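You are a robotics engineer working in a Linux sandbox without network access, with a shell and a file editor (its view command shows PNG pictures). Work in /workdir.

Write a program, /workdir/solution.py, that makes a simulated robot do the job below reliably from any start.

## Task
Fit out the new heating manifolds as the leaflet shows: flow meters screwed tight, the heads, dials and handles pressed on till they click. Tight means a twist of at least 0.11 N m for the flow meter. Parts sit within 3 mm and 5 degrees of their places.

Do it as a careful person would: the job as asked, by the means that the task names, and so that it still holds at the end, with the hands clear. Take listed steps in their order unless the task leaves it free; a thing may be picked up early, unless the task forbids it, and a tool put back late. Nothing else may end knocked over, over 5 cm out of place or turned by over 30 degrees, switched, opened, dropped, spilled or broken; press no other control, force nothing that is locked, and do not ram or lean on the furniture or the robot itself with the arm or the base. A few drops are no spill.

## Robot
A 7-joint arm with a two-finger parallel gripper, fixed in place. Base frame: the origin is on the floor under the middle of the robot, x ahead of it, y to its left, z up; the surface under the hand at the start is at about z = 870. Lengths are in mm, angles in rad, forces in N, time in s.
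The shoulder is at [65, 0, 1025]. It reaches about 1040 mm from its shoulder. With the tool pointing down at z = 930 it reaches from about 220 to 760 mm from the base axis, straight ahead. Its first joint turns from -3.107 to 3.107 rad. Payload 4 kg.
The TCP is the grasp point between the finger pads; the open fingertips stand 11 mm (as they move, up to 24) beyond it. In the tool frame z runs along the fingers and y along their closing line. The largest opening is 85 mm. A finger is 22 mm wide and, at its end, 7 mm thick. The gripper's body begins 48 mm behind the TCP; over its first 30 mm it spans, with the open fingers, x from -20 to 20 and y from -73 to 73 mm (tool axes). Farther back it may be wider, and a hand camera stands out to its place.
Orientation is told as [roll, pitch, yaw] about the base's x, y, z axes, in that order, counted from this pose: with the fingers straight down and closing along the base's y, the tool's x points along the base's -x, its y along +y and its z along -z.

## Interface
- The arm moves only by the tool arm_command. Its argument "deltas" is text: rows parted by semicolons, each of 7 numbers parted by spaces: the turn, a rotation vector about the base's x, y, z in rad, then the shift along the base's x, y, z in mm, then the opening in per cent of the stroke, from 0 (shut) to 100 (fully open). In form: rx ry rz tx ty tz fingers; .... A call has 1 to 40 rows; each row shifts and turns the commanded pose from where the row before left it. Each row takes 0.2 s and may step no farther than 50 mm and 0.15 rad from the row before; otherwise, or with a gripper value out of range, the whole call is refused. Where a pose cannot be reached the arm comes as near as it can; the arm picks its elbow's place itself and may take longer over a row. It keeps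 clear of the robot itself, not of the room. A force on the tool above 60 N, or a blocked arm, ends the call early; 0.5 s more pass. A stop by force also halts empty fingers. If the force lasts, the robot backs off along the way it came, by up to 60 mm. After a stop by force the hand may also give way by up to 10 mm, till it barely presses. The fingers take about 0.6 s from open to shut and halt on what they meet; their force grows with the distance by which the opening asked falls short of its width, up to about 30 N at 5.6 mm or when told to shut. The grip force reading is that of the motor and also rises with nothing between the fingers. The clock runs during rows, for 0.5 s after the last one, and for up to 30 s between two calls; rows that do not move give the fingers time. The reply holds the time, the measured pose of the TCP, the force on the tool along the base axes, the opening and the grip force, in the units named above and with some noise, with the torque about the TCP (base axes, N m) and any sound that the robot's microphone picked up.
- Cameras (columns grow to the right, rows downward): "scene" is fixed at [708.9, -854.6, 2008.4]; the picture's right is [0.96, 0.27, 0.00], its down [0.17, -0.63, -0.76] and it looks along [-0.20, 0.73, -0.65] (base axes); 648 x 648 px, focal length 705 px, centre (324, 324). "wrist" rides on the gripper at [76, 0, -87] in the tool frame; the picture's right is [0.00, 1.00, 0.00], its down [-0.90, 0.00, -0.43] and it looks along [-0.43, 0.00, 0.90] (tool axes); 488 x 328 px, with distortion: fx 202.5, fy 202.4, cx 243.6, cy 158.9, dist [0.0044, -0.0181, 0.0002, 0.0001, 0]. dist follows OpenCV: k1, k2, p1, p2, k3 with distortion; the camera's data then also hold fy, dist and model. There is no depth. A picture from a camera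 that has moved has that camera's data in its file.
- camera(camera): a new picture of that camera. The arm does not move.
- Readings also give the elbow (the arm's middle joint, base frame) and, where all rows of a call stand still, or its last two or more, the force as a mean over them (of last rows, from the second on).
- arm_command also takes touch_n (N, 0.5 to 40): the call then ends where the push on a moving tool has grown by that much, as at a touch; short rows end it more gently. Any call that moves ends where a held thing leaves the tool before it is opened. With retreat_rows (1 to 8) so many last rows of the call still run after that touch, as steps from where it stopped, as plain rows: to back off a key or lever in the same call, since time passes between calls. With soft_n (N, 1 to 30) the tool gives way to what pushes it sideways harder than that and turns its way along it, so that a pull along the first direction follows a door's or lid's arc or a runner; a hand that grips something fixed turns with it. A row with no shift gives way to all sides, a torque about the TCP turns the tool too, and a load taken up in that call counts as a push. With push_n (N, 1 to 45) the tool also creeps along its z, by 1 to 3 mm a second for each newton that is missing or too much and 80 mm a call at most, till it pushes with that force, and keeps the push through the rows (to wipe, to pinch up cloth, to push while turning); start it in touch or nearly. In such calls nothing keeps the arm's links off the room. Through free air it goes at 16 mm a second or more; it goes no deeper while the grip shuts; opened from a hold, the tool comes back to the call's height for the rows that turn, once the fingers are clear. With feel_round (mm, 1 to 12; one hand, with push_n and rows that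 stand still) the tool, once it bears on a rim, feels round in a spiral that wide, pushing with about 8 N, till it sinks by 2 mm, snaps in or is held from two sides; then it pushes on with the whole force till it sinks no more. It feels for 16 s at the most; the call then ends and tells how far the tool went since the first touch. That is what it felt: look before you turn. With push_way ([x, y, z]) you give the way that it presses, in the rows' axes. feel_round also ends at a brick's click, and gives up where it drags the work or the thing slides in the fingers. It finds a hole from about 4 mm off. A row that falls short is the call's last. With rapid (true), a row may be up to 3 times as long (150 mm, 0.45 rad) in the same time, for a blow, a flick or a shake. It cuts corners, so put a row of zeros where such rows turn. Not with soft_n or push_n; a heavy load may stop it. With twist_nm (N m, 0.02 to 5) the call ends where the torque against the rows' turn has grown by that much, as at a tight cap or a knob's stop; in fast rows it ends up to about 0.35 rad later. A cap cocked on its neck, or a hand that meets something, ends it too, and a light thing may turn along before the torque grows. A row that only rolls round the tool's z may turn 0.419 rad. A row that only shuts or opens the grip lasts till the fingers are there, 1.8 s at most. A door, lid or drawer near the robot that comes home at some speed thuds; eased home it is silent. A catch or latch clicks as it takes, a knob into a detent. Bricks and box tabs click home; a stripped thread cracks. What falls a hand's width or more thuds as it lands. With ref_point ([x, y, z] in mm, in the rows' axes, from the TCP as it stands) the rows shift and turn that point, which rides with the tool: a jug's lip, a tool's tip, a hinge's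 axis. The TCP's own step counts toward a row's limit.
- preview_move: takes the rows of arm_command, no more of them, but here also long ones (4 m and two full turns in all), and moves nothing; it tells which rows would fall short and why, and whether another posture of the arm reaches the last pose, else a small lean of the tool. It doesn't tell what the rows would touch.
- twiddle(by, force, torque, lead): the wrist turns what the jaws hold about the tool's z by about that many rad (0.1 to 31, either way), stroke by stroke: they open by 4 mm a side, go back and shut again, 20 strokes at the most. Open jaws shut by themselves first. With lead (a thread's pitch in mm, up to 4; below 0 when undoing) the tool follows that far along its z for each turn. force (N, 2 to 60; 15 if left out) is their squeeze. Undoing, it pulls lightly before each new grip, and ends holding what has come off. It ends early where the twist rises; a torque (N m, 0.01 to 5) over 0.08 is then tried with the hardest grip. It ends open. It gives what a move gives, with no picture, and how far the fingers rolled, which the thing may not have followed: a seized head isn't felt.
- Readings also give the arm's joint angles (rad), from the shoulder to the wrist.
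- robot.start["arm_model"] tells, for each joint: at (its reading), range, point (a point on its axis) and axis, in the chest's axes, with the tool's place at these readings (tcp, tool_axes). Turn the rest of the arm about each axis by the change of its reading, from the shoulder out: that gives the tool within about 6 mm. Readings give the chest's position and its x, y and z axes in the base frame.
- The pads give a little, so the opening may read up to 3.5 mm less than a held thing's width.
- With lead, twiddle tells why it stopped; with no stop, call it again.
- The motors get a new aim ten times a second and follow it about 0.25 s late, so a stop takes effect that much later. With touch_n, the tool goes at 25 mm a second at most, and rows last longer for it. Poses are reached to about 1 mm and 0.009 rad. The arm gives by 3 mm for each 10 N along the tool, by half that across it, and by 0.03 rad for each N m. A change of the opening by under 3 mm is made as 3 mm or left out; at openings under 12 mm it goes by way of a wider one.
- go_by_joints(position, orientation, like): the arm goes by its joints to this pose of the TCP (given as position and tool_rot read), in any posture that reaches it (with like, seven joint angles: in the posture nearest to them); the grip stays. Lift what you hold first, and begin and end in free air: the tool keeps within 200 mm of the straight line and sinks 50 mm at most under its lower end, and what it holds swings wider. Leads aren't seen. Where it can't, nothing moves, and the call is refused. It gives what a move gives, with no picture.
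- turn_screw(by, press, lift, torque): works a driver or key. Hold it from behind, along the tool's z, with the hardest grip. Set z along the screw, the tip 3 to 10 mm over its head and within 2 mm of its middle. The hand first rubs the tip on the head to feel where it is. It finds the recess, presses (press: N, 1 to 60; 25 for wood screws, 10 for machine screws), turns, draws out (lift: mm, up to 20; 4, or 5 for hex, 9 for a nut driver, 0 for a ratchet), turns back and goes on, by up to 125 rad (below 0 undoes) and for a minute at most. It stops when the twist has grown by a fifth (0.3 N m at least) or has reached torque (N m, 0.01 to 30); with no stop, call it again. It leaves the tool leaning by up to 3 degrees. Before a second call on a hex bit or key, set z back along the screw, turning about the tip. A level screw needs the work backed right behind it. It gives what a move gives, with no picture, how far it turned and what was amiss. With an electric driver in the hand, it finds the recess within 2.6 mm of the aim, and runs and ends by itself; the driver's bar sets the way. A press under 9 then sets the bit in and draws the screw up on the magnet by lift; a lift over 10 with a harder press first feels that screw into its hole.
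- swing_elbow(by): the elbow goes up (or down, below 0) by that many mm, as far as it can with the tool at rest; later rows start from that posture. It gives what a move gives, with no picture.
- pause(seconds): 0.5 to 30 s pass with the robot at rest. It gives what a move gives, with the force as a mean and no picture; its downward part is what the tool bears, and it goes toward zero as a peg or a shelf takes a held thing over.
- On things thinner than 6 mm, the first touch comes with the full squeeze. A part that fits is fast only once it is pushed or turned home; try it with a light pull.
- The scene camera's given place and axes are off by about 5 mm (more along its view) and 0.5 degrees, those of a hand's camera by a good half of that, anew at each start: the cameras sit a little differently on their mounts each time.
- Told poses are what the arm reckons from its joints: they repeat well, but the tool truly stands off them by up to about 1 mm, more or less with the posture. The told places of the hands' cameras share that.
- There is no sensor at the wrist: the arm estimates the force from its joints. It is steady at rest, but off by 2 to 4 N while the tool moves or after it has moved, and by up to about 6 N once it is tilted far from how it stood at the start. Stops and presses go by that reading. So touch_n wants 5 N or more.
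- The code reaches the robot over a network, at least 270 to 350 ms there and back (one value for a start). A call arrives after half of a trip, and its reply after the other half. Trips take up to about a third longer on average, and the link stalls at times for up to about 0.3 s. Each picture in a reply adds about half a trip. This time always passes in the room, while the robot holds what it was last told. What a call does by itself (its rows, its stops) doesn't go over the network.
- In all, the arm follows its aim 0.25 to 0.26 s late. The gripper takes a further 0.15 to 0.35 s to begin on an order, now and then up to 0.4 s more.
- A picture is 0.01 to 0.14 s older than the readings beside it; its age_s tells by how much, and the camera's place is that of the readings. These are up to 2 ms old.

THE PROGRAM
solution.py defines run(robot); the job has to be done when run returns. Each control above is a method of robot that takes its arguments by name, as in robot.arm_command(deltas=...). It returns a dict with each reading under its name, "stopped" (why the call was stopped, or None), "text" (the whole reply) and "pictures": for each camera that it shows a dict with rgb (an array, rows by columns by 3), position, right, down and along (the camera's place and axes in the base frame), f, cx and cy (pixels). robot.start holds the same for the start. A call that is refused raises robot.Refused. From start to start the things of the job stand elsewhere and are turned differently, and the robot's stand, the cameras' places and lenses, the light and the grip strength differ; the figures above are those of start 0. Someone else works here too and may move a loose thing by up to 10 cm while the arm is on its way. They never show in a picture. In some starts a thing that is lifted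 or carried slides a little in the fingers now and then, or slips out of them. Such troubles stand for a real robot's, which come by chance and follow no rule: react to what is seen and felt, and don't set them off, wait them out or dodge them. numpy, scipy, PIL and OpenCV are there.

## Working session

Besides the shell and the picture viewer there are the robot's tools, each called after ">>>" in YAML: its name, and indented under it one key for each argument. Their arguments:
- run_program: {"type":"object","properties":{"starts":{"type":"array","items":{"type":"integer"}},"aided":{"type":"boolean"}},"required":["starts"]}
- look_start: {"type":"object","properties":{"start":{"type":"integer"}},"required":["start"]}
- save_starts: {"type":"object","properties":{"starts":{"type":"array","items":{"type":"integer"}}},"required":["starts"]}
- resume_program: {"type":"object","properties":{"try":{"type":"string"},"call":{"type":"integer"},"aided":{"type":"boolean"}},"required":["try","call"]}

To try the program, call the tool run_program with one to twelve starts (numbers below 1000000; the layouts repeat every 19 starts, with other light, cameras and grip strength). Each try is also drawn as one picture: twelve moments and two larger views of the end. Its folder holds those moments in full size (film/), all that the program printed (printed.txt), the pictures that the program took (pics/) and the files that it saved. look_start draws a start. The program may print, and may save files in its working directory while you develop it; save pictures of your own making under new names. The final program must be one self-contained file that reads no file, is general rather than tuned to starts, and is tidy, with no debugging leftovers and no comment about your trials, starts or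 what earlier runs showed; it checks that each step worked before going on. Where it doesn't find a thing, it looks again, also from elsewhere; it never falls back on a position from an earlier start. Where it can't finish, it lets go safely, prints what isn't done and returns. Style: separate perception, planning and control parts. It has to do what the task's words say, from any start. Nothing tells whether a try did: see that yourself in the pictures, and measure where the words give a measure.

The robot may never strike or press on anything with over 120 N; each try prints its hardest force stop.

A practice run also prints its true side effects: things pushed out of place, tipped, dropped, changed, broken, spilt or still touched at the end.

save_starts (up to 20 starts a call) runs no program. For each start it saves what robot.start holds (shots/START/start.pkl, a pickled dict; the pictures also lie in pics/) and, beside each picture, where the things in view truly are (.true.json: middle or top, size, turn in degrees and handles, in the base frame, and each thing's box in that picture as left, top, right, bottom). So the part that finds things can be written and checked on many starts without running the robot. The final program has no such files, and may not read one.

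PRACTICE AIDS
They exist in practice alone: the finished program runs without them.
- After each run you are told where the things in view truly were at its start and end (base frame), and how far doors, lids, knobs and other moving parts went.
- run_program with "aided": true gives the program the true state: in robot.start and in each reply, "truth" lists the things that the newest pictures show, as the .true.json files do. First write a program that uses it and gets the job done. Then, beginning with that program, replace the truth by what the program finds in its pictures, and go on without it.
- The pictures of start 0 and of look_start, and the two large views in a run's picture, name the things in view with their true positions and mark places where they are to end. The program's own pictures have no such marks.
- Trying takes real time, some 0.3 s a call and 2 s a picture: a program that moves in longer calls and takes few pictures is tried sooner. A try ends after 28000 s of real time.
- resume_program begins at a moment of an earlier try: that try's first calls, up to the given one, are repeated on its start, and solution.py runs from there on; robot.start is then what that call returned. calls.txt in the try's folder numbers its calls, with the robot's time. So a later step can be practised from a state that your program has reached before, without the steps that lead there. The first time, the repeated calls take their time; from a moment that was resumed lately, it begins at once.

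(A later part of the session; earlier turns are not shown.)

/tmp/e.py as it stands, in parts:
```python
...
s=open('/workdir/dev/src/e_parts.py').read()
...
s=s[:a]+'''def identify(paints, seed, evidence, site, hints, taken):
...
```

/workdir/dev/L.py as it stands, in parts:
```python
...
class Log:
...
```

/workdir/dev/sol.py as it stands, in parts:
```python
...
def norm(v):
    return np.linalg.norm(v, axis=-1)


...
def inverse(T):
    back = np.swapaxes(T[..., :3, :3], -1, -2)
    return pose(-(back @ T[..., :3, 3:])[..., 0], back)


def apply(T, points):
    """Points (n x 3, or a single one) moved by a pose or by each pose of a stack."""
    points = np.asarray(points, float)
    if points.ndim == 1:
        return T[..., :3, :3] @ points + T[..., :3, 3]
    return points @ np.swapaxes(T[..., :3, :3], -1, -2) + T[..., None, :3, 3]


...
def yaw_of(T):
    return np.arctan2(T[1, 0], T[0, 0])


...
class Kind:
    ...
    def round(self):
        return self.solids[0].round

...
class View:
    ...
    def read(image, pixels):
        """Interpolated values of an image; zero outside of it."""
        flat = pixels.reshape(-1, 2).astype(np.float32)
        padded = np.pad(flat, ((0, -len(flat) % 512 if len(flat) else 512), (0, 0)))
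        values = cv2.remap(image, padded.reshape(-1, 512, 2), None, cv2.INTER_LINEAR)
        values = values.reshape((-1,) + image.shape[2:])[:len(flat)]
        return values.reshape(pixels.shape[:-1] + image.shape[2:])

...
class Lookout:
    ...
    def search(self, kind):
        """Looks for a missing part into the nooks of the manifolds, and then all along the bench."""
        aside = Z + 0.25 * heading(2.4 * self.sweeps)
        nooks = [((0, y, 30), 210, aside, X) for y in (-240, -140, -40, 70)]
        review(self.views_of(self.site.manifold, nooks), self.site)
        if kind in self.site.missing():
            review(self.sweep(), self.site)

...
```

>>> run_program:
  starts: [1,2,3,6,7,8,9,10]
  aided: true

```text
start 1: the program ran to its end; ended at 5229 s after 2172 calls; force stops 0; side effects: heat handle red on the floor; picture: runs/026_start1/film.png
truly, at the start (base frame, mm): valve insert middle [430.0, 189.0, 888.0], turned 83.0 degrees; valve insert middle [653.0, -65.0, 888.0], turned -166.0 degrees; valve insert middle [425.0, -41.0, 888.0], turned 156.0 degrees; valve insert middle [508.0, 364.0, 888.0], turned -81.0 degrees; flow meter middle [689.0, 103.0, 883.0], turned 162.0 degrees; valve head middle [598.0, -433.0, 890.0], turned -116.0 degrees; flow meter middle [643.0, 231.0, 883.0], turned -140.0 degrees; valve head middle [474.0, -605.0, 890.0], turned -48.0 degrees; flow meter middle [620.0, 95.0, 883.0], turned 82.0 degrees; valve head middle [464.0, -364.0, 890.0], turned 149.0 degrees; flow meter middle [652.0, 185.0, 883.0], turned 159.0 degrees; valve head middle [510.0, -506.0, 890.0], turned -88.0 degrees; dial thermometer middle [574.0, 306.0, 894.0], turned -128.0 degrees; wing handle middle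 [709.0, -486.0, 878.0], turned 141.0 degrees; dial thermometer middle [533.0, 60.0, 898.0], turned 160.0 degrees; wing handle middle [602.0, -673.0, 878.0], turned 124.0 degrees
truly, at the end (base frame, mm): valve insert middle [544.0, -248.0, 893.0], turned 27.0 degrees; flow meter middle [492.0, -85.0, 967.0], turned 166.0 degrees; valve head middle [576.0, -160.0, 964.0], turned 38.0 degrees; flow meter middle [492.0, -135.0, 967.0], turned -80.0 degrees; valve head middle [576.0, -110.0, 964.0], turned -65.0 degrees; flow meter middle [492.0, -235.0, 967.0], turned 47.0 degrees; valve head middle [534.0, -69.0, 937.0], turned -74.0 degrees; flow meter middle [492.0, -185.0, 967.0], turned 127.0 degrees; valve head middle [576.0, -210.0, 964.0], turned -151.0 degrees; dial thermometer middle [492.0, -27.0, 946.0], turned 139.0 degrees; wing handle middle [340.0, 318.0, 8.0], turned 12.0 degrees; dial thermometer middle [576.0, -27.0, 946.0], turned 147.0 degrees; wing handle middle [576.0, 38.0, 950.0], turned -90.0 degrees; brackets drawer middle [896.0, -46.0, 1063.0], slid to 0.0 (shut 0.0, open 160.0); dowels drawer middle [896.0, -46.0, 1145.0], slid to 0.0 (shut 0.0, open 160.0); coach screws drawer middle [896.0, -46.0, 981.0], slid to 0.0 (shut 0.0, open 160.0)
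truly, parts that move: brackets drawer slides from 0 (shut) to 160 (open) mm: 0 at the start, 0 to 0 on the way, 0 at the end; dowels drawer slides from 0 (shut) to 160 (open) mm: 0 at the start, 0 to 0 on the way, 0 at the end; coach screws drawer slides from 0 (shut) to 160 (open) mm: 0 at the start, 0 to 0 on the way, 0 at the end
Not fitted: valve insert, valve head, red handle.

start 2: the program ran to its end; ended at 4600 s after 1962 calls; force stops 0; side effects: none; picture: runs/026_start2/film.png
truly, at the start (base frame, mm): valve insert middle [553.0, 337.0, 888.0], turned -16.0 degrees; valve insert middle [360.0, 452.0, 888.0], turned 124.0 degrees; valve insert middle [278.0, 203.0, 888.0], turned -101.0 degrees; valve insert middle [611.0, 293.0, 888.0], turned 103.0 degrees; flow meter middle [392.0, 73.0, 915.0], turned -1.0 degrees; valve head middle [482.0, -338.0, 890.0], turned 113.0 degrees; flow meter middle [524.0, 225.0, 883.0], turned 16.0 degrees; valve head middle [387.0, -437.0, 890.0], turned -99.0 degrees; flow meter middle [546.0, 30.0, 883.0], turned -74.0 degrees; valve head middle [313.0, -479.0, 890.0], turned -158.0 degrees; flow meter middle [271.0, 353.0, 883.0], turned 101.0 degrees; valve head middle [351.0, -266.0, 890.0], turned -161.0 degrees; dial thermometer middle [423.0, 460.0, 886.0], turned -2.0 degrees; wing handle middle [609.0, -545.0, 878.0], turned -14.0 degrees; dial thermometer middle [299.0, 473.0, 886.0], turned 150.0 degrees; wing handle middle [408.0, -588.0, 878.0], turned 157.0 degrees
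truly, at the end (base frame, mm): valve insert middle [426.0, -60.0, 947.0], turned 107.0 degrees; flow meter middle [342.0, 15.0, 967.0], turned 135.0 degrees; valve head middle [426.0, -160.0, 964.0], turned 119.0 degrees; flow meter middle [342.0, -35.0, 967.0], turned 140.0 degrees; valve head middle [426.0, -10.0, 964.0], turned -70.0 degrees; flow meter middle [342.0, -135.0, 967.0], turned -145.0 degrees; valve head middle [426.0, -110.0, 964.0], turned -93.0 degrees; flow meter middle [342.0, -85.0, 967.0], turned -97.0 degrees; valve head middle [385.0, -40.0, 939.0], turned -92.0 degrees; dial thermometer middle [342.0, 73.0, 946.0], turned 150.0 degrees; wing handle middle [342.0, 138.0, 950.0], turned 90.0 degrees; dial thermometer middle [426.0, 73.0, 946.0], turned 68.0 degrees; wing handle middle [426.0, 138.0, 950.0], turned 90.0 degrees; nickel bars drawer middle [746.0, 231.0, 1063.0], slid to 0.0 (shut 0.0, open 160.0); brass pulls drawer middle [746.0, 231.0, 1145.0], slid to 0.0 (shut 0.0, open 160.0); beech dowel middle [731.0, 29.0, 1133.0], turned -94.0 degrees
truly, parts that move: nickel bars drawer slides from 0 (shut) to 160 (open) mm: 0 at the start, 0 to 0 on the way, 0 at the end; brass pulls drawer slides from 0 (shut) to 160 (open) mm: 0 at the start, 0 to 0 on the way, 0 at the end
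Not fitted: valve head.

start 3: the program ran to its end; ended at 4429 s after 1951 calls; force stops 0; side effects: heat handle red on the floor; picture: runs/026_start3/film.png
truly, at the start (base frame, mm): valve insert middle [441.0, 460.0, 888.0], turned 117.0 degrees; valve insert middle [630.0, 127.0, 888.0], turned -172.0 degrees; valve insert middle [614.0, 323.0, 888.0], turned -84.0 degrees; valve insert middle [376.0, 468.0, 888.0], turned 128.0 degrees; flow meter middle [529.0, 21.0, 883.0], turned -96.0 degrees; valve head middle [417.0, -406.0, 890.0], turned -81.0 degrees; flow meter middle [569.0, 392.0, 883.0], turned -55.0 degrees; valve head middle [552.0, -248.0, 890.0], turned -112.0 degrees; flow meter middle [536.0, -72.0, 883.0], turned -6.0 degrees; valve head middle [428.0, -536.0, 890.0], turned 92.0 degrees; flow meter middle [598.0, -11.0, 883.0], turned -67.0 degrees; valve head middle [519.0, -377.0, 890.0], turned 32.0 degrees; dial thermometer middle [365.0, 204.0, 883.0], turned 74.0 degrees; wing handle middle [361.0, -512.0, 878.0], turned 170.0 degrees; dial thermometer middle [593.0, 195.0, 886.0], turned -49.0 degrees; wing handle middle [451.0, -296.0, 878.0], turned 52.0 degrees
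truly, at the end (base frame, mm): flow meter middle [392.0, 15.0, 967.0], turned -6.0 degrees; valve head middle [476.0, -110.0, 964.0], turned -121.0 degrees; flow meter middle [392.0, -85.0, 967.0], turned 107.0 degrees; valve head middle [476.0, -60.0, 964.0], turned -162.0 degrees; flow meter middle [686.0, -61.0, 883.0], turned 173.0 degrees; valve head middle [476.0, -160.0, 964.0], turned -128.0 degrees; flow meter middle [392.0, -35.0, 967.0], turned 152.0 degrees; valve head middle [476.0, -10.0, 964.0], turned -43.0 degrees; dial thermometer middle [392.0, 73.0, 946.0], turned 132.0 degrees; dial thermometer middle [476.0, 73.0, 946.0], turned -169.0 degrees; wing handle middle [476.0, 138.0, 950.0], turned -90.0 degrees; nickel bars drawer middle [796.0, 231.0, 1063.0], slid to 0.0 (shut 0.0, open 160.0); brass pulls drawer middle [796.0, 231.0, 1145.0], slid to 0.0 (shut 0.0, open 160.0); brackets drawer middle [796.0, 54.0, 1063.0], slid to 0.0 (shut 0.0, open 160.0); dowels drawer middle [796.0, 54.0, 1145.0], slid to 0.0 (shut 0.0, open 160.0); keys drawer middle [796.0, 231.0, 981.0], slid to -0.0 (shut 0.0, open 160.0)
truly, parts that move: nickel bars drawer slides from 0 (shut) to 160 (open) mm: 0 at the start, 0 to 0 on the way, 0 at the end; brass pulls drawer slides from 0 (shut) to 160 (open) mm: 0 at the start, 0 to 0 on the way, 0 at the end; brackets drawer slides from 0 (shut) to 160 (open) mm: 0 at the start, 0 to 0 on the way, 0 at the end; dowels drawer slides from 0 (shut) to 160 (open) mm: 0 at the start, 0 to 0 on the way, 0 at the end; keys drawer slides from 0 (shut) to 160 (open) mm: -0 at the start, -0 to -0 on the way, -0 at the end
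Not fitted: flow meter, red handle.

start 6: the program ran to its end; ended at 4320 s after 1753 calls; force stops 0; side effects: none; picture: runs/026_start6/film.png
truly, at the start (base frame, mm): valve insert middle [526.0, -254.0, 888.0], turned 46.0 degrees; valve insert middle [580.0, -390.0, 888.0], turned 77.0 degrees; valve insert middle [506.0, -452.0, 888.0], turned 2.0 degrees; valve insert middle [692.0, -113.0, 888.0], turned 125.0 degrees; flow meter middle [533.0, -332.0, 883.0], turned -57.0 degrees; valve head middle [34.0, -685.0, 890.0], turned 176.0 degrees; flow meter middle [593.0, 7.0, 883.0], turned -67.0 degrees; valve head middle [227.0, -735.0, 890.0], turned -58.0 degrees; flow meter middle [674.0, -210.0, 883.0], turned -172.0 degrees; valve head middle [-10.0, -586.0, 890.0], turned -164.0 degrees; flow meter middle [400.0, -493.0, 883.0], turned 115.0 degrees; valve head middle [222.0, -585.0, 890.0], turned -19.0 degrees; dial thermometer middle [658.0, -52.0, 886.0], turned -6.0 degrees; wing handle middle [121.0, -698.0, 878.0], turned 47.0 degrees; dial thermometer middle [492.0, -147.0, 895.0], turned 165.0 degrees; wing handle middle [84.0, -531.0, 878.0], turned -29.0 degrees
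truly, at the end (base frame, mm): valve insert middle [264.0, -408.0, 893.0], turned 8.0 degrees; flow meter middle [288.0, -337.0, 967.0], turned 14.0 degrees; valve head middle [330.0, -414.0, 963.0], turned -124.0 degrees; flow meter middle [217.0, -408.0, 967.0], turned 48.0 degrees; valve head middle [312.0, -517.0, 896.0], turned 155.0 degrees; flow meter middle [323.0, -302.0, 967.0], turned -80.0 degrees; valve head middle [294.0, -450.0, 964.0], turned -139.0 degrees; flow meter middle [252.0, -373.0, 967.0], turned -42.0 degrees; valve head middle [365.0, -379.0, 964.0], turned 85.0 degrees; dial thermometer middle [364.0, -261.0, 946.0], turned 146.0 degrees; wing handle middle [441.0, -216.0, 890.0], turned 75.0 degrees; dial thermometer middle [492.0, -147.0, 895.0], turned 165.0 degrees; wing handle middle [470.0, -274.0, 950.0], turned 45.0 degrees; brackets drawer middle [636.0, -560.0, 1063.0], slid to 0.0 (shut 0.0, open 160.0); dowels drawer middle [636.0, -560.0, 1145.0], slid to 0.0 (shut 0.0, open 160.0); nickel bars drawer middle [761.0, -435.0, 1063.0], slid to 0.0 (shut 0.0, open 160.0)
truly, parts that move: brackets drawer slides from 0 (shut) to 160 (open) mm: 0 at the start, 0 to 0 on the way, 0 at the end; dowels drawer slides from 0 (shut) to 160 (open) mm: 0 at the start, 0 to 0 on the way, 0 at the end; nickel bars drawer slides from 0 (shut) to 160 (open) mm: 0 at the start, 0 to 0 on the way, 0 at the end
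Not fitted: valve insert, valve head, blue dial, red handle.

start 7: the program ran to its end; ended at 5299 s after 2219 calls; force stops 0; side effects: none; picture: runs/026_start7/film.png
truly, at the start (base frame, mm): valve insert middle [343.0, 633.0, 888.0], turned 18.0 degrees; valve insert middle [459.0, 535.0, 888.0], turned 151.0 degrees; valve insert middle [-9.0, 634.0, 888.0], turned -27.0 degrees; valve insert middle [201.0, 624.0, 888.0], turned -94.0 degrees; flow meter middle [163.0, 687.0, 883.0], turned -169.0 degrees; valve head middle [661.0, -88.0, 890.0], turned 169.0 degrees; flow meter middle [434.0, 407.0, 883.0], turned -11.0 degrees; valve head middle [644.0, 273.0, 890.0], turned -10.0 degrees; flow meter middle [258.0, 599.0, 883.0], turned -153.0 degrees; valve head middle [520.0, 25.0, 890.0], turned -43.0 degrees; flow meter middle [97.0, 709.0, 883.0], turned 43.0 degrees; valve head middle [414.0, 112.0, 890.0], turned -34.0 degrees; dial thermometer middle [251.0, 437.0, 898.0], turned 67.0 degrees; wing handle middle [574.0, 149.0, 878.0], turned -52.0 degrees; dial thermometer middle [356.0, 462.0, 886.0], turned 21.0 degrees; wing handle middle [696.0, 102.0, 878.0], turned -10.0 degrees
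truly, at the end (base frame, mm): valve insert middle [485.0, 259.0, 947.0], turned 119.0 degrees; valve insert middle [408.0, 277.0, 893.0], turned -29.0 degrees; valve insert middle [358.0, 316.0, 898.0], turned 80.0 degrees; flow meter middle [373.0, 252.0, 967.0], turned 134.0 degrees; valve head middle [414.0, 330.0, 964.0], turned 74.0 degrees; flow meter middle [594.0, 449.0, 883.0], turned 22.0 degrees; valve head middle [436.0, 252.0, 932.0], turned 45.0 degrees; flow meter middle [302.0, 323.0, 967.0], turned -40.0 degrees; valve head middle [450.0, 294.0, 964.0], turned 4.0 degrees; flow meter middle [337.0, 288.0, 967.0], turned -68.0 degrees; valve head middle [379.0, 365.0, 964.0], turned 141.0 degrees; dial thermometer middle [261.0, 364.0, 946.0], turned -69.0 degrees; wing handle middle [215.0, 410.0, 950.0], turned 135.0 degrees; dial thermometer middle [320.0, 424.0, 946.0], turned -128.0 degrees; wing handle middle [274.0, 470.0, 950.0], turned 135.0 degrees; nickel bars drawer middle [435.0, 761.0, 1063.0], slid to 0.0 (shut 0.0, open 160.0)
truly, parts that move: nickel bars drawer slides from 0 (shut) to 160 (open) mm: 0 at the start, 0 to 0 on the way, 0 at the end
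Not fitted: valve head, flow meter.

start 8: the program ran to its end; ended at 4012 s after 1631 calls; force stops 0; side effects: none; picture: runs/026_start8/film.png
truly, at the start (base frame, mm): valve insert middle [637.0, 340.0, 888.0], turned 20.0 degrees; valve insert middle [648.0, 189.0, 888.0], turned 58.0 degrees; valve insert middle [666.0, 259.0, 888.0], turned -12.0 degrees; valve insert middle [633.0, 139.0, 888.0], turned -141.0 degrees; flow meter middle [604.0, 410.0, 883.0], turned 90.0 degrees; valve head middle [632.0, -126.0, 890.0], turned 169.0 degrees; flow meter middle [598.0, 66.0, 883.0], turned 65.0 degrees; valve head middle [502.0, -405.0, 890.0], turned 91.0 degrees; flow meter middle [542.0, 432.0, 883.0], turned -123.0 degrees; valve head middle [620.0, -440.0, 890.0], turned -152.0 degrees; flow meter middle [591.0, 6.0, 884.0], turned -49.0 degrees; valve head middle [509.0, -497.0, 890.0], turned 176.0 degrees; dial thermometer middle [484.0, 124.0, 898.0], turned -32.0 degrees; wing handle middle [566.0, -258.0, 878.0], turned -172.0 degrees; dial thermometer middle [421.0, 467.0, 886.0], turned -32.0 degrees; wing handle middle [432.0, -469.0, 878.0], turned 165.0 degrees
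truly, at the end (base frame, mm): valve insert middle [491.0, -36.0, 893.0], turned -4.0 degrees; flow meter middle [474.0, -112.0, 895.0], turned -18.0 degrees; valve head middle [526.0, -10.0, 964.0], turned 168.0 degrees; flow meter middle [442.0, 15.0, 967.0], turned 11.0 degrees; valve head middle [502.0, -405.0, 890.0], turned 91.0 degrees; flow meter middle [442.0, -85.0, 967.0], turned 90.0 degrees; valve head middle [526.0, -110.0, 964.0], turned 132.0 degrees; flow meter middle [442.0, -35.0, 967.0], turned -55.0 degrees; valve head middle [526.0, -60.0, 964.0], turned -2.0 degrees; dial thermometer middle [442.0, 73.0, 946.0], turned -130.0 degrees; wing handle middle [442.0, 138.0, 950.0], turned 90.0 degrees; dial thermometer middle [526.0, 73.0, 946.0], turned 142.0 degrees; wing handle middle [526.0, 138.0, 950.0], turned 90.0 degrees; beech dowel middle [831.0, 29.0, 1133.0], turned -94.0 degrees; brackets drawer middle [846.0, 54.0, 1063.0], slid to 0.0 (shut 0.0, open 160.0); dowels drawer middle [846.0, 54.0, 1145.0], slid to 0.0 (shut 0.0, open 160.0)
truly, parts that move: nickel bars drawer slides from 0 (shut) to 160 (open) mm: 0 at the start, 0 to 0 on the way, 0 at the end; brackets drawer slides from 0 (shut) to 160 (open) mm: 0 at the start, 0 to 0 on the way, 0 at the end; coach screws drawer slides from 0 (shut) to 160 (open) mm: 0 at the start, 0 to 0 on the way, 0 at the end; blue packer drawer slides from 0 (shut) to 160 (open) mm: 0 at the start, 0 to 0 on the way, 0 at the end; keys drawer slides from 0 (shut) to 160 (open) mm: -0 at the start, -0 to -0 on the way, -0 at the end; wedge pins drawer slides from 0 (shut) to 160 (open) mm: 0 at the start, 0 to 0 on the way, 0 at the end; inserts drawer slides from 0 (shut) to 160 (open) mm: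 0 at the start, 0 to 0 on the way, 0 at the end; washers drawer slides from 0 (shut) to 160 (open) mm: 0 at the start, 0 to 0 on the way, 0 at the end
Not fitted: valve insert, valve head, flow meter.

start 9: the program ran to its end; ended at 4238 s after 1751 calls; force stops 0; side effects: none; picture: runs/026_start9/film.png
truly, at the start (base frame, mm): valve insert middle [547.0, 174.0, 888.0], turned -163.0 degrees; valve insert middle [615.0, 22.0, 888.0], turned 69.0 degrees; valve insert middle [552.0, 107.0, 888.0], turned -85.0 degrees; valve insert middle [529.0, 289.0, 888.0], turned 96.0 degrees; flow meter middle [454.0, 441.0, 883.0], turned -34.0 degrees; valve head middle [419.0, -433.0, 890.0], turned 58.0 degrees; flow meter middle [544.0, 1.0, 883.0], turned -29.0 degrees; valve head middle [452.0, -344.0, 890.0], turned 157.0 degrees; flow meter middle [575.0, 380.0, 883.0], turned 130.0 degrees; valve head middle [653.0, -163.0, 890.0], turned -37.0 degrees; flow meter middle [541.0, -51.0, 883.0], turned 49.0 degrees; valve head middle [642.0, -422.0, 890.0], turned 8.0 degrees; dial thermometer middle [655.0, 159.0, 886.0], turned 54.0 degrees; wing handle middle [603.0, -289.0, 878.0], turned -18.0 degrees; dial thermometer middle [402.0, 304.0, 895.0], turned 107.0 degrees; wing handle middle [520.0, -249.0, 878.0], turned 82.0 degrees
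truly, at the end (base frame, mm): valve insert middle [495.0, 294.0, 909.0], turned 57.0 degrees; flow meter middle [392.0, -35.0, 967.0], turned 156.0 degrees; valve head middle [433.0, 25.0, 911.0], turned 14.0 degrees; flow meter middle [392.0, 15.0, 967.0], turned 141.0 degrees; valve head middle [476.0, -60.0, 964.0], turned 95.0 degrees; flow meter middle [429.0, -51.0, 895.0], turned 174.0 degrees; valve head middle [476.0, -110.0, 964.0], turned 2.0 degrees; flow meter middle [392.0, -85.0, 967.0], turned 7.0 degrees; valve head middle [476.0, -10.0, 963.0], turned 50.0 degrees; dial thermometer middle [392.0, 73.0, 946.0], turned 155.0 degrees; wing handle middle [392.0, 138.0, 950.0], turned -90.0 degrees; dial thermometer middle [476.0, 73.0, 946.0], turned 6.0 degrees; wing handle middle [476.0, 138.0, 950.0], turned -90.0 degrees; nickel bars drawer middle [796.0, 231.0, 1063.0], slid to 0.0 (shut 0.0, open 160.0); brass pulls drawer middle [796.0, 231.0, 1145.0], slid to 0.0 (shut 0.0, open 160.0); brackets drawer middle [796.0, 54.0, 1063.0], slid to 0.0 (shut 0.0, open 160.0)
truly, parts that move: nickel bars drawer slides from 0 (shut) to 160 (open) mm: 0 at the start, 0 to 0 on the way, 0 at the end; brass pulls drawer slides from 0 (shut) to 160 (open) mm: 0 at the start, 0 to 0 on the way, 0 at the end; brackets drawer slides from 0 (shut) to 160 (open) mm: 0 at the start, 0 to 0 on the way, 0 at the end
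Not fitted: valve insert, valve head, flow meter.

start 10: the program ran to its end; ended at 4496 s after 1855 calls; force stops 0; side effects: heat handle red on the floor; picture: runs/026_start10/film.png
truly, at the start (base frame, mm): valve insert middle [561.0, 203.0, 888.0], turned -97.0 degrees; valve insert middle [545.0, 305.0, 888.0], turned 87.0 degrees; valve insert middle [289.0, 295.0, 888.0], turned -17.0 degrees; valve insert middle [519.0, 208.0, 888.0], turned 100.0 degrees; flow meter middle [503.0, 459.0, 883.0], turned 110.0 degrees; valve head middle [424.0, -200.0, 890.0], turned 117.0 degrees; flow meter middle [423.0, 540.0, 883.0], turned 178.0 degrees; valve head middle [520.0, 16.0, 890.0], turned 88.0 degrees; flow meter middle [457.0, 226.0, 895.0], turned -94.0 degrees; valve head middle [331.0, -287.0, 890.0], turned -56.0 degrees; flow meter middle [310.0, 533.0, 883.0], turned 177.0 degrees; valve head middle [465.0, -396.0, 890.0], turned 49.0 degrees; dial thermometer middle [433.0, 304.0, 883.0], turned 43.0 degrees; wing handle middle [613.0, -213.0, 878.0], turned 52.0 degrees; dial thermometer middle [529.0, 378.0, 886.0], turned 145.0 degrees; wing handle middle [323.0, -172.0, 878.0], turned 33.0 degrees
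truly, at the end (base frame, mm): valve insert middle [378.0, 106.0, 893.0], turned -105.0 degrees; flow meter middle [342.0, -35.0, 967.0], turned 85.0 degrees; valve head middle [424.0, 98.0, 971.0], turned 93.0 degrees; flow meter middle [342.0, 15.0, 967.0], turned -50.0 degrees; valve head middle [492.0, 17.0, 890.0], turned 179.0 degrees; flow meter middle [342.0, 115.0, 967.0], turned -23.0 degrees; valve head middle [426.0, -11.0, 964.0], turned -126.0 degrees; flow meter middle [342.0, 65.0, 967.0], turned -121.0 degrees; valve head middle [426.0, 40.0, 964.0], turned 115.0 degrees; dial thermometer middle [342.0, 173.0, 946.0], turned 133.0 degrees; dial thermometer middle [426.0, 173.0, 946.0], turned -124.0 degrees; wing handle middle [426.0, 238.0, 950.0], turned -90.0 degrees; nickel bars drawer middle [746.0, 331.0, 1063.0], slid to 0.0 (shut 0.0, open 160.0); brass pulls drawer middle [746.0, 331.0, 1145.0], slid to 0.0 (shut 0.0, open 160.0); brackets drawer middle [746.0, 154.0, 1063.0], slid to 0.0 (shut 0.0, open 160.0); dowels drawer middle [746.0, 154.0, 1145.0], slid to 0.0 (shut 0.0, open 160.0)
truly, parts that move: nickel bars drawer slides from 0 (shut) to 160 (open) mm: 0 at the start, 0 to 0 on the way, 0 at the end; brass pulls drawer slides from 0 (shut) to 160 (open) mm: 0 at the start, 0 to 0 on the way, 0 at the end; brackets drawer slides from 0 (shut) to 160 (open) mm: 0 at the start, 0 to 0 on the way, 0 at the end; dowels drawer slides from 0 (shut) to 160 (open) mm: 0 at the start, 0 to 0 on the way, 0 at the end
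Not fitted: valve insert, valve insert, valve head, valve head, red handle.
```

```bash
cd /workdir/dev; export OMP_NUM_THREADS=1; grep -c "PRACTICE" ../runs/026_*/trace.txt; python - <<'EOF'
from L import *
L=Log('26_2')
n=[k for k in L.pics][60]
print(L.calls[n][2]['truth'][:3] if 'truth' in L.calls[n][2] else L.calls[n][2].keys())
print(set(t['name'] for k in L.pics for t in L.calls[k][2].get('truth') or []))
EOF
```

```text
../runs/026_start1/trace.txt:22
../runs/026_start10/trace.txt:13
../runs/026_start2/trace.txt:15
../runs/026_start3/trace.txt:17
../runs/026_start6/trace.txt:13
../runs/026_start7/trace.txt:17
../runs/026_start8/trace.txt:12
../runs/026_start9/trace.txt:14
[{'name': 'valve insert', 'centre': [426.0, -60.0, 947.0], 'size': [22.0, 22.0, 36.0], 'yaw': 107.0, 'tilt': 0, 'foot_top_z': [929.0, 965.0]}, {'name': 'valve insert', 'centre': [426.0, -10.0, 947.0], 'size': [22.0, 22.0, 36.0], 'yaw': 53.0, 'tilt': 2, 'foot_top_z': [929.0, 966.0]}, {'name': 'valve insert', 'centre': [426.0, -160.0, 947.0], 'size': [22.0, 22.0, 36.0], 'yaw': -19.0, 'tilt': 0, 'foot_top_z': [929.0, 965.0]}]
{'wing handle', 'dial thermometer', 'flow meter', 'valve head', 'valve insert'}
```

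```bash
cd /workdir/dev; export OMP_NUM_THREADS=1; cat > dr1.py <<'EOF'
from L import *
import re,gc
out=[]
for d in sorted(glob.glob('/workdir/runs/%s_*'%sys.argv[1])):
    tag=d.split('/')[-1].replace('_start','_'); L=Log(tag); Mi=inverse(L.sites[0][2]['M']); lines=open(d+'/trace.txt').read().split('\n')
    for i,l in enumerate(lines):
        if 'PRACTICE' not in l: continue
        n=int(l.split()[0]); plan=[x for x in lines[:i] if ' plan ' in x][-1]; kind=re.search(r'plan (\w* ?\w+)\[',plan).group(1); w=kind.split()[-1]
        def T(k): return [t for t in L.calls[k][2].get('truth') or [] if w in t['name']]
        seen=[t for k in L.pics if n-60<k<n for t in T(k)]
        new=[t for k in L.pics if n<k<n+25 for t in T(k) if all(norm(np.subtract(t['centre'],o['centre']))>3 for o in seen)]
        at=np.array(eval(re.search(r'at (\[.*?\])',l).group(1)))
        new.sort(key=lambda t:norm((apply(Mi,t['centre'])-at)[:2])+200*(t['tilt']<4 and apply(Mi,t['centre'])[2]>70 and norm((apply(Mi,t['centre'])-at)[:2])>25))
        t=new[0] if new else None; p=t and apply(Mi,t['centre'])
        nxt=[]
        for x in lines[i+1:i+14]:
            if ' plan ' in x: nxt.append('N' if 'NONE' in x else 'c'+re.search(r' c(\d+)',x).group(1))
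            elif 'LOST' in x: nxt.append('L')
            elif 'TROUBLE' in x and 'PRACTICE' not in x and 'hard' not in x: nxt.append('T')
            elif 'PRACTICE' in x or ' seat ' in x: break
        out.append((w,tag,n,at.tolist(),t and p.round().astype(int).tolist(),t and t['tilt'],t and round((t['yaw']+np.degrees(yaw_of(Mi)))%180),' '.join(nxt)))
    del L; gc.collect()
pickle.dump(out,open('drops_%s.pkl'%sys.argv[1],'wb'))
for o in sorted(out,key=lambda o:(o[0],o[4] or [999])): print(*[str(x).replace(' ','') if isinstance(x,list) else x for x in o])
EOF
python dr1.py 026
```

```text
dial 026_9 1252 [-42,0,156] [-42,0,112] 1 155 c0
dial 026_2 1503 [-42,0,137] [-41,0,89] 5 11 c0
dial 026_6 1089 [-17,19,136] [-10,97,25] 46 61 L c16 T L c16 T L c17 T c6
dial 026_3 1210 [-12,35,120] [-6,88,28] 180 67 c17 c6 c0
dial 026_1 1385 [-43,0,136] [-2,127,19] 73 94 L c14 T c17 c6 c0
dial 026_9 1173 [-28,-1,137] [-1,9,28] 180 31 c22 c21 c7 c0
dial 026_10 1113 [-15,34,135] [1,116,18] 90 6 c10 T c12 c6 c0
dial 026_1 1480 [-6,56,119] [7,132,13] 47 16 c8 c0
dial 026_10 1070 [-42,0,152] [12,24,23] 46 177 c10 c0
dial 026_7 1641 [49,-1,136] [42,-1,111] 0 6 c0
dial 026_2 1457 [42,0,137] [43,-1,111] 0 68 c0
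dial 026_3 1282 [3,84,117] [46,152,42] 0 41 c0
dial 026_7 1687 [33,35,153] [90,66,15] 0 158 c0
dial 026_7 1618 [42,1,137] [98,1,15] 0 154 c0
dial 026_1 1290 [42,0,137] [100,34,16] 0 108 c0
dial 026_1 1311 [42,-1,137] [102,26,13] 46 127 c6 c0
dial 026_7 1593 [49,0,137] [103,16,15] 0 103 c0
dial 026_1 1268 [42,-1,137] [105,56,16] 0 104 c0
dial 026_3 1162 [42,0,137] [113,7,16] 0 68 c0
dial 026_2 1390 [42,0,136] [180,11,16] 180 69 c13 c6 c0
handle 026_3 1507 [-42,65,137] [-316,504,-862] 90 10 L
handle 026_1 1756 [-43,65,133] [-192,346,-862] 90 12 L
handle 026_6 1378 [-42,65,136] [-42,65,81] 0 90 c1
handle 026_8 1438 [-42,65,139] [-42,66,81] 0 91 c1
handle 026_8 1458 [-42,65,144] [-42,67,111] 0 90 c1
handle 026_3 1486 [-42,65,143] [-41,65,81] 0 89 c1
handle 026_1 1734 [-42,65,132] [-41,66,81] 0 90 c1
handle 026_9 1478 [-42,65,130] [-6,53,20] 90 66 N N N c11 c6
handle 026_9 1320 [42,64,144] [-2,90,27] 71 165 L c17 T N c13 c6
handle 026_6 1401 [-42,65,148] [0,56,20] 90 130 N N N N T N T
handle 026_10 1324 [-42,65,152] [41,12,-864] 90 174 L
handle 026_6 1286 [43,65,152] [42,65,81] 0 89 c1
handle 026_10 1232 [43,65,131] [43,66,79] 0 90 c1
handle 026_7 1761 [42,66,146] [43,66,80] 0 93 c1
handle 026_3 1375 [42,65,138] [46,83,82] 61 91 L N N T N T N
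handle 026_2 1600 [42,64,129] [97,40,14] 0 84 c4 c1
handle 026_1 1591 [56,73,124] [102,-5,14] 0 94 L c4 c1
handle 026_3 1768 [42,65,129] [112,12,14] 0 97 c4 c1
handle 026_8 1248 [49,58,124] [160,-41,43] 90 0 c12 c7 c2
handle 026_8 1322 [42,64,137] [179,85,8] 90 114 c12 c7 c1
head 026_7 766 [42,-132,157] [3,-202,61] 128 0 L c11 c6 c0 T L
head 026_2 366 [42,-83,156] [30,-89,103] 29 36 L c6 c0
head 026_10 415 [42,-83,150] [36,-87,99] 19 121 L c5 T L c5 c1
head 026_1 547 [45,-88,182] [36,-86,100] 20 24 L c11 c6 c0
head 026_9 519 [42,-84,169] [39,-89,101] 19 9 L c5 c0
head 026_10 638 [38,-153,185] [40,-74,99] 20 93 L c7 T L c5 c0
head 026_9 618 [42,-133,150] [42,-132,129] 1 95 c0
head 026_6 482 [55,-83,190] [42,-83,130] 1 131 c5
head 026_7 919 [42,-182,155] [43,-184,100] 3 151 L c0 T T L c13 T
head 026_3 694 [42,-183,178] [43,-183,130] 0 59 c0
head 026_1 725 [42,-134,161] [43,-138,101] 13 39 L c4
head 026_1 702 [43,-133,160] [43,-134,101] 3 42 L c0
head 026_1 447 [43,-83,163] [43,-89,101] 15 32 L c7 c1
head 026_2 298 [42,-83,165] [43,-84,101] 3 59 c0
head 026_7 645 [41,-83,156] [43,-82,129] 0 96 c0
head 026_3 531 [43,-133,166] [44,-133,101] 2 57 c0
head 026_8 528 [43,-83,160] [44,-88,101] 17 27 L c8 c1
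head 026_6 437 [43,-83,165] [48,-85,101] 16 5 L c6 c1
head 026_2 317 [42,-85,157] [48,-75,100] 22 54 L c5 c0
head 026_2 464 [42,-133,178] [101,-192,26] 0 44 L c0
head 026_6 650 [42,-183,179] [102,-218,26] 0 20 L c6 c1
head 026_7 625 [49,-84,156] [105,-93,25] 0 168 c0
head 026_1 677 [42,-132,156] [106,-106,26] 0 118 L c0
head 026_3 599 [41,-183,179] [107,-242,26] 0 173 L c10 T L c10 c6 c0
head 026_10 485 [42,-83,188] [108,-155,18] 90 179 c8 c1
head 026_2 491 [42,-132,179] [115,-143,26] 0 133 L c0
head 026_1 425 [42,-87,144] [116,-104,26] 0 165 c0
head 026_8 572 [42,-83,181] [123,-127,26] 0 155 L c1 T c1
head 026_1 497 [43,-82,184] [157,-27,26] 180 177 L c6 c1
head 026_2 518 [50,-141,156] [161,-266,20] 90 50 L c11 c5 c0 T L
head 026_3 419 [42,-83,157] [200,-151,20] 90 138 c6 c0
head 026_6 600 [48,-237,151] [225,-389,20] 90 70 N c11 c0
head 026_10 528 [42,-83,165] [225,83,18] 90 51 L c11 T c12 c5 c0
insert 026_6 226 [43,-183,146] [-9,-175,23] 78 53 c9 c1
insert 026_10 216 [49,-83,134] [-3,-55,21] 78 88 c1
insert 026_1 300 [42,-233,155] [6,-217,23] 90 144 N L T L N T N T
insert 026_8 178 [42,-133,141] [8,-107,23] 90 176 c1
insert 026_7 124 [42,-82,154] [37,-82,87] 77 46 L c1 T c4
insert 026_10 297 [41,-183,150] [42,-182,75] 0 145 c2
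insert 026_10 257 [42,-133,152] [42,-133,75] 0 78 c2
insert 026_6 108 [44,-83,149] [42,-83,77] 0 33 c2 T c2
insert 026_10 197 [41,-83,142] [42,-82,75] 0 180 c2
insert 026_2 107 [42,-83,151] [42,-82,77] 0 135 c4 T c2
insert 026_3 380 [42,-233,148] [43,-233,77] 0 112 c2
insert 026_6 181 [42,-133,137] [43,-133,77] 0 103 c2
insert 026_1 163 [42,-133,154] [43,-132,77] 0 75 c2
insert 026_9 163 [49,-133,134] [43,-132,77] 0 154 c1
insert 026_3 150 [36,-83,155] [43,-83,77] 0 166 c1 T c1
insert 026_7 395 [46,-196,137] [44,-187,87] 20 120 L c11 T L c4
insert 026_9 241 [49,-195,135] [75,-179,30] 180 108 c4
insert 026_9 259 [50,-186,160] [75,-179,30] 180 108 T c9 c1
insert 026_7 312 [69,-103,155] [99,-66,10] 78 21 c12 c8 c1
insert 026_1 120 [42,-84,137] [107,-53,11] 90 155 c2
insert 026_7 1894 [42,-233,187] [118,-223,17] 0 4 N L N c2
insert 026_9 147 [42,-133,136] [127,-95,11] 78 123 c1
insert 026_8 197 [42,-133,136] [153,-157,11] 78 144 c2
insert 026_8 262 [73,-167,131] [156,-242,11] 78 77 L c12 c1
insert 026_3 285 [56,-132,134] [165,-93,11] 78 54 c1
meter 026_10 894 [-42,-158,164] [-42,-158,132] 1 128 c0
meter 026_6 751 [-42,-59,160] [-42,-59,130] 0 142 c0
meter 026_2 827 [-42,-58,157] [-42,-57,102] 0 1 c0 T c0 T c0 T c0
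meter 026_1 842 [-42,-58,146] [-42,-57,132] 0 163 c0
meter 026_2 903 [-42,-58,164] [-42,-57,132] 0 133 c0
meter 026_1 1137 [-41,-208,152] [-41,-207,102] 0 142 c0
meter 026_3 1056 [-42,-158,153] [-41,-158,102] 0 74 c0
meter 026_9 1037 [-41,-158,156] [-41,-158,102] 0 156 c0
meter 026_1 913 [-43,-108,156] [-41,-108,133] 0 98 c0
meter 026_8 894 [-42,-108,161] [-41,-107,102] 0 92 c0
meter 026_1 1156 [50,-208,186] [-11,-211,25] 98 4 c27 c26 T c26 T c23
meter 026_3 914 [-35,-107,172] [-11,-91,25] 98 31 c19 c13 c8
meter 026_8 1080 [-42,-209,168] [-9,-184,25] 98 162 N N T N T N T N
meter 026_2 1040 [0,-62,172] [-9,-32,35] 108 43 c11 c7 c0
meter 026_9 794 [-42,-58,145] [-4,-123,25] 97 174 N c11 c8 c0
meter 026_3 870 [-42,-108,169] [2,-109,45] 0 164 c7 c0
meter 026_8 965 [-42,-158,170] [5,-155,45] 0 102 c8 c0
meter 026_6 878 [-42,-158,170] [17,-379,13] 99 42 c12 c14 c7
meter 026_7 1430 [48,-62,186] [93,-23,12] 98 172 c14 c10 c0
meter 026_7 1207 [-34,-58,140] [99,-23,12] 46 53 c11 c8 c0
meter 026_2 1348 [-16,-189,185] [120,-62,13] 99 151 c9 c0
meter 026_7 1333 [42,-108,187] [149,-12,12] 99 147 c10 c0
meter 026_7 1140 [-9,-43,141] [154,-19,12] 99 86 c11 c8 c0
meter 026_9 919 [41,-109,185] [159,-129,47] 98 3 c12 c8 c0
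meter 026_9 741 [-35,-59,140] [169,14,14] 90 88 c8 c0
```

```bash
cd /workdir/runs; grep -v "inhand same\|  reach\|hard to get" 026_start7/trace.txt | sed 's/TROUBLE in advance //' | cut -c1-165 | sed -n 4,95p
```

```text
68 163s plan meter[118,-86,14] t98 m0.93 TRUE[0.2,0.1,-0.4] t98 c11.3 w27/43 sl105 lean7 -> flat98 [166, -123] 1.2s
83 200s   lowered -0.6 
89 211s plan head[-111,-288,20] t90 m0.92 TRUE[-0.6,0.8,-0.1] t90 c8.5 w40/56 sl45 lean46 -> flat0 [160, -220] 2.2s
104 246s   lowered -0.4 
111 258s plan insert[-42,382,19] t0 m0.84 TRUE[-0.1,1.2,0.0] t0 c1.4 w22/38 sl0 lean0 -> fit0 [42, -83] 1.1s
124 291s   Slip PRACTICE DROP at [42, -82, 154] ['carry', '_dropping_ferry']
134 312s   ROUND valve insert LOST insert[206,133,20] t0 m0.83; insert[219,-19,19] t0 m0.85; insert[99,226,19] t0 m0.87; insert[216,174,11] t79 m0.52
136 318s plan insert[99,225,19] t0 m0.91 TRUE[-0.3,1.8,-0.0] t0 c1.2 w22/38 sl0 lean0 -> fit0 [42, -83] 0.7s
150 346s   lowered 35.5 
151 355s   FELT : it sank and bears again, or is h 
156 362s   lowered 31.6 
157 378s   FELT : it sank and bears again, or is h 
159 380s   Miss the valve insert did not go on at [44, -76, 136] ['fit']
159 380s   PUT ASIDE
159 380s   REPLAN hole [-29, 227, 10]
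164 392s   lowered 15.4 
165 399s   FELT : it sank and bears again, or is h 
170 405s plan insert[220,-19,19] t0 m0.97 TRUE[-0.7,0.4,-0.0] t0 c4.1 w22/38 sl30 lean30 -> fit0 [42, -83] 0.7s
186 441s   lowered 33.3 
187 448s   FELT : it sank and bears again, or is h 
190 451s   seat 0 False TRUE[-4.2,-4.8,9.0] t37
194 458s plan insert[111,-35,11] t79 m0.86 TRUE[-1.1,0.5,-0.5] t78 c11.8 w22/38 sl75 lean4 -> flat79 [185, 21] 0.6s
209 497s   lowered -0.2 
216 510s plan insert[206,133,19] t0 m0.99 TRUE[0.2,0.7,-0.0] t0 c2.7 w22/38 sl15 lean15 -> fit0 [42, -83] 1.1s
232 549s   lowered 33.0 
233 557s   FELT : it sank and bears again, or is h 
238 564s   lowered 31.9 
239 573s   FELT : it sank and bears again, or is h 
242 577s   seat 0 False TRUE[-4.2,-5.8,9.0] t49
246 586s   Trouble the valve insert is not where it was at [25, -88, 139] []
252 599s plan insert[-30,226,30] t0 m0.79 TRUE[0.1,1.3,-2.6] t0 c1.6 w22/38 sl0 lean0 -> fit0 [42, -83] 0.4s
266 628s   lowered 35.3 
267 645s   FELT  
272 651s   lowered 31.9 
273 656s   FELT : it sank and bears again, or is h 
276 659s   seat 0 True TRUE[-2.2,-7.8,9.0] t49
278 662s plan insert[159,-28,11] t79 m0.64 TRUE[0.3,0.7,-0.5] t78 c13.2 w22/38 sl75 lean4 -> flat79 [145, 81] 0.8s
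294 704s   lowered 1.6 
299 712s plan insert[178,38,11] t79 m0.72 TRUE[-0.2,0.3,-0.5] t79 c4.8 w22/38 sl30 lean49 -> fit0 [42, -133] 0.4s
312 743s   Slip PRACTICE DROP at [69, -103, 155] ['carry', '_dropping_ferry']
316 751s   ROUND valve insert  insert[-121,162,8] t80 m0.40; insert[223,185,11] t79 m0.43; insert[132,-89,11] t79 m0.78; insert[141,99,11] t79 m0.74; insert[100,-69,
318 754s plan insert[132,-89,11] t79 m0.78 TRUE[0.0,1.3,-0.5] t78 c12.1 w22/38 sl75 lean4 -> flat79 [135, -121] 0.6s
333 787s   lowered 0.0 
338 794s plan insert[141,-139,11] t79 m0.76 TRUE[-0.2,0.9,-0.5] t78 c8.4 w22/38 sl60 lean19 -> hole0 [63, 227] 0.5s
353 833s   lowered -1.4 
359 844s plan insert[63,227,30] t0 m0.83 TRUE[-0.7,1.0,-2.7] t0 c1.4 w22/38 sl0 lean0 -> fit0 [42, -133] 0.4s
377 891s   lowered -0.4 
380 894s   seat 1 True TRUE[-0.5,0.5,-1.0] t0
382 898s plan insert[141,99,11] t79 m0.77 TRUE[-0.2,0.2,-0.5] t79 c5.2 w22/38 sl30 lean49 -> fit0 [42, -183] 0.3s
395 926s   Slip PRACTICE DROP at [46, -196, 137] ['carry', '_dropping_ferry']
406 948s   ROUND valve insert LOST insert[100,-69,11] t79 m0.93; insert[218,187,19] t0 m0.42
411 960s plan insert[101,-68,11] t79 m0.86 TRUE[-0.6,1.2,-0.4] t78 c11.6 w22/38 sl75 lean4 -> flat79 [165, -99] 0.7s
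425 991s   lowered -0.2 
434 1009s   Trouble the valve insert is not where it was at [-96, -119, 138] []
444 1032s   ROUND valve insert LOST insert[218,187,19] t0 m0.42; insert[160,-80,11] t79 m0.86; insert[-120,159,11] t79 m0.39
449 1046s plan insert[161,-81,11] t79 m0.79 TRUE[-0.5,0.7,-0.4] t79 c4.8 w22/38 sl30 lean49 -> fit0 [42, -183] 0.5s
466 1086s   lowered 31.4 
467 1101s   FELT : it sank and bears again, or is h 
470 1104s   seat 2 True TRUE[6.1,-4.1,9.0] t43
477 1115s   Trouble the valve insert is not where it was at [128, 161, 134] []
487 1137s   ROUND valve insert LOST insert[-120,159,11] t79 m0.39; insert[-19,-98,32] t0 m0.46
492 1148s   Trouble the valve insert is not where it was at [-191, 192, 96] []
506 1182s   ROUND valve insert LOST insert[-19,-98,32] t0 m0.46; insert[-117,172,11] t79 m0.38
542 1259s SEARCH valve insert insert[-117,172,11] t79 m0.38; insert[1,-205,24] t79 m0.36; insert[221,194,8] t78 m0.37
547 1274s   Trouble the valve insert is not where it was at [-187, 203, 96] []
560 1304s   ROUND valve insert LOST insert[1,-205,24] t79 m0.36; insert[221,194,8] t78 m0.37; insert[-116,173,11] t79 m0.39
566 1314s plan insert[222,195,22] t2 m0.41 TRUE[67.1,-331.7,66.5] t49 c4.0 w22/38 sl30 lean28 -> fit0 [42, -233] 1.1s
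573 1329s   Trouble the valve insert is not where it was at [199, 202, 86] ['take', 'reach_for']
586 1358s   ROUND valve insert LOST insert[1,-205,24] t79 m0.36; insert[-116,173,11] t79 m0.39; insert[222,194,11] t79 m0.37
591 1370s   Trouble the valve insert is not where it was at [11, -176, 141] []
595 1379s   ROUND valve insert  insert[-116,173,11] t79 m0.39; insert[222,194,11] t79 m0.37; insert[15,-146,24] t79 m0.94; insert[10,-50,24] t79 m0.95
600 1390s plan insert[20,-96,24] t79 m0.44 TRUE[2.5,17.8,63.0] t49 NONE 0.2s
606 1401s plan insert[15,-146,24] t79 m0.94 TRUE[22.7,4.2,51.0] t0 NONE 0.3s
606 1401s   SHOVE None 0.5s
606 1401s   Trouble no grip on the valve insert at [-61, -184, 145] []
610 1410s plan insert[15,-146,24] t79 m0.94 TRUE[22.7,4.2,51.0] t0 NONE 0.3s
610 1410s   SHOVE None 0.6s
610 1410s   Trouble no grip on the valve insert at [-61, -184, 144] []
612 1415s plan head[159,-220,25] t0 m0.89 TRUE[0.6,1.4,-0.6] t0 c0.2 w40/56 sl0 lean0 -> fit0 [42, -83] 0.4s
625 1447s   Slip PRACTICE DROP at [49, -84, 156] ['carry', '_dropping_ferry']
629 1454s   ROUND valve head  head[165,-336,19] t90 m0.90; head[-80,-601,20] t90 m0.84; head[-98,-424,20] t90 m0.86; head[-58,-286,32] t90 m0.58; head[-2,35,32] t90 
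632 1459s plan head[114,-117,25] t0 m0.87 TRUE[-0.3,1.2,-0.6] t0 c0.2 w40/56 sl0 lean0 -> fit0 [42, -83] 0.5s
645 1488s   Slip PRACTICE DROP at [41, -83, 156] ['carry', '_dropping_ferry']
649 1495s   ROUND valve head  head[165,-336,19] t90 m0.90; head[-80,-601,20] t90 m0.84; head[-98,-424,20] t90 m0.86; head[-58,-286,32] t90 m0.58; head[-2,35,32] t90 
651 1498s plan head[105,-94,25] t0 m0.96 TRUE[-0.4,0.7,-0.6] t0 c0.2 w40/56 sl0 lean0 -> fit0 [42, -83] 0.3s
668 1533s   lowered 31.4 
669 1541s   FELT : it sank and bears again, or is h 
671 1545s   press_on False 22.2  
676 1553s   lowered 5.0 
678 1556s   press_on True -1.3 snap 
681 1560s   seat 4 True TRUE[-0.2,1.2,-1.0] t0
685 1565s plan head[165,-336,20] t90 m0.87 TRUE[0.4,0.7,-0.1] t90 c6.0 w40/56 sl45 lean45 -> flat0 [160, -360] 1.1s
```

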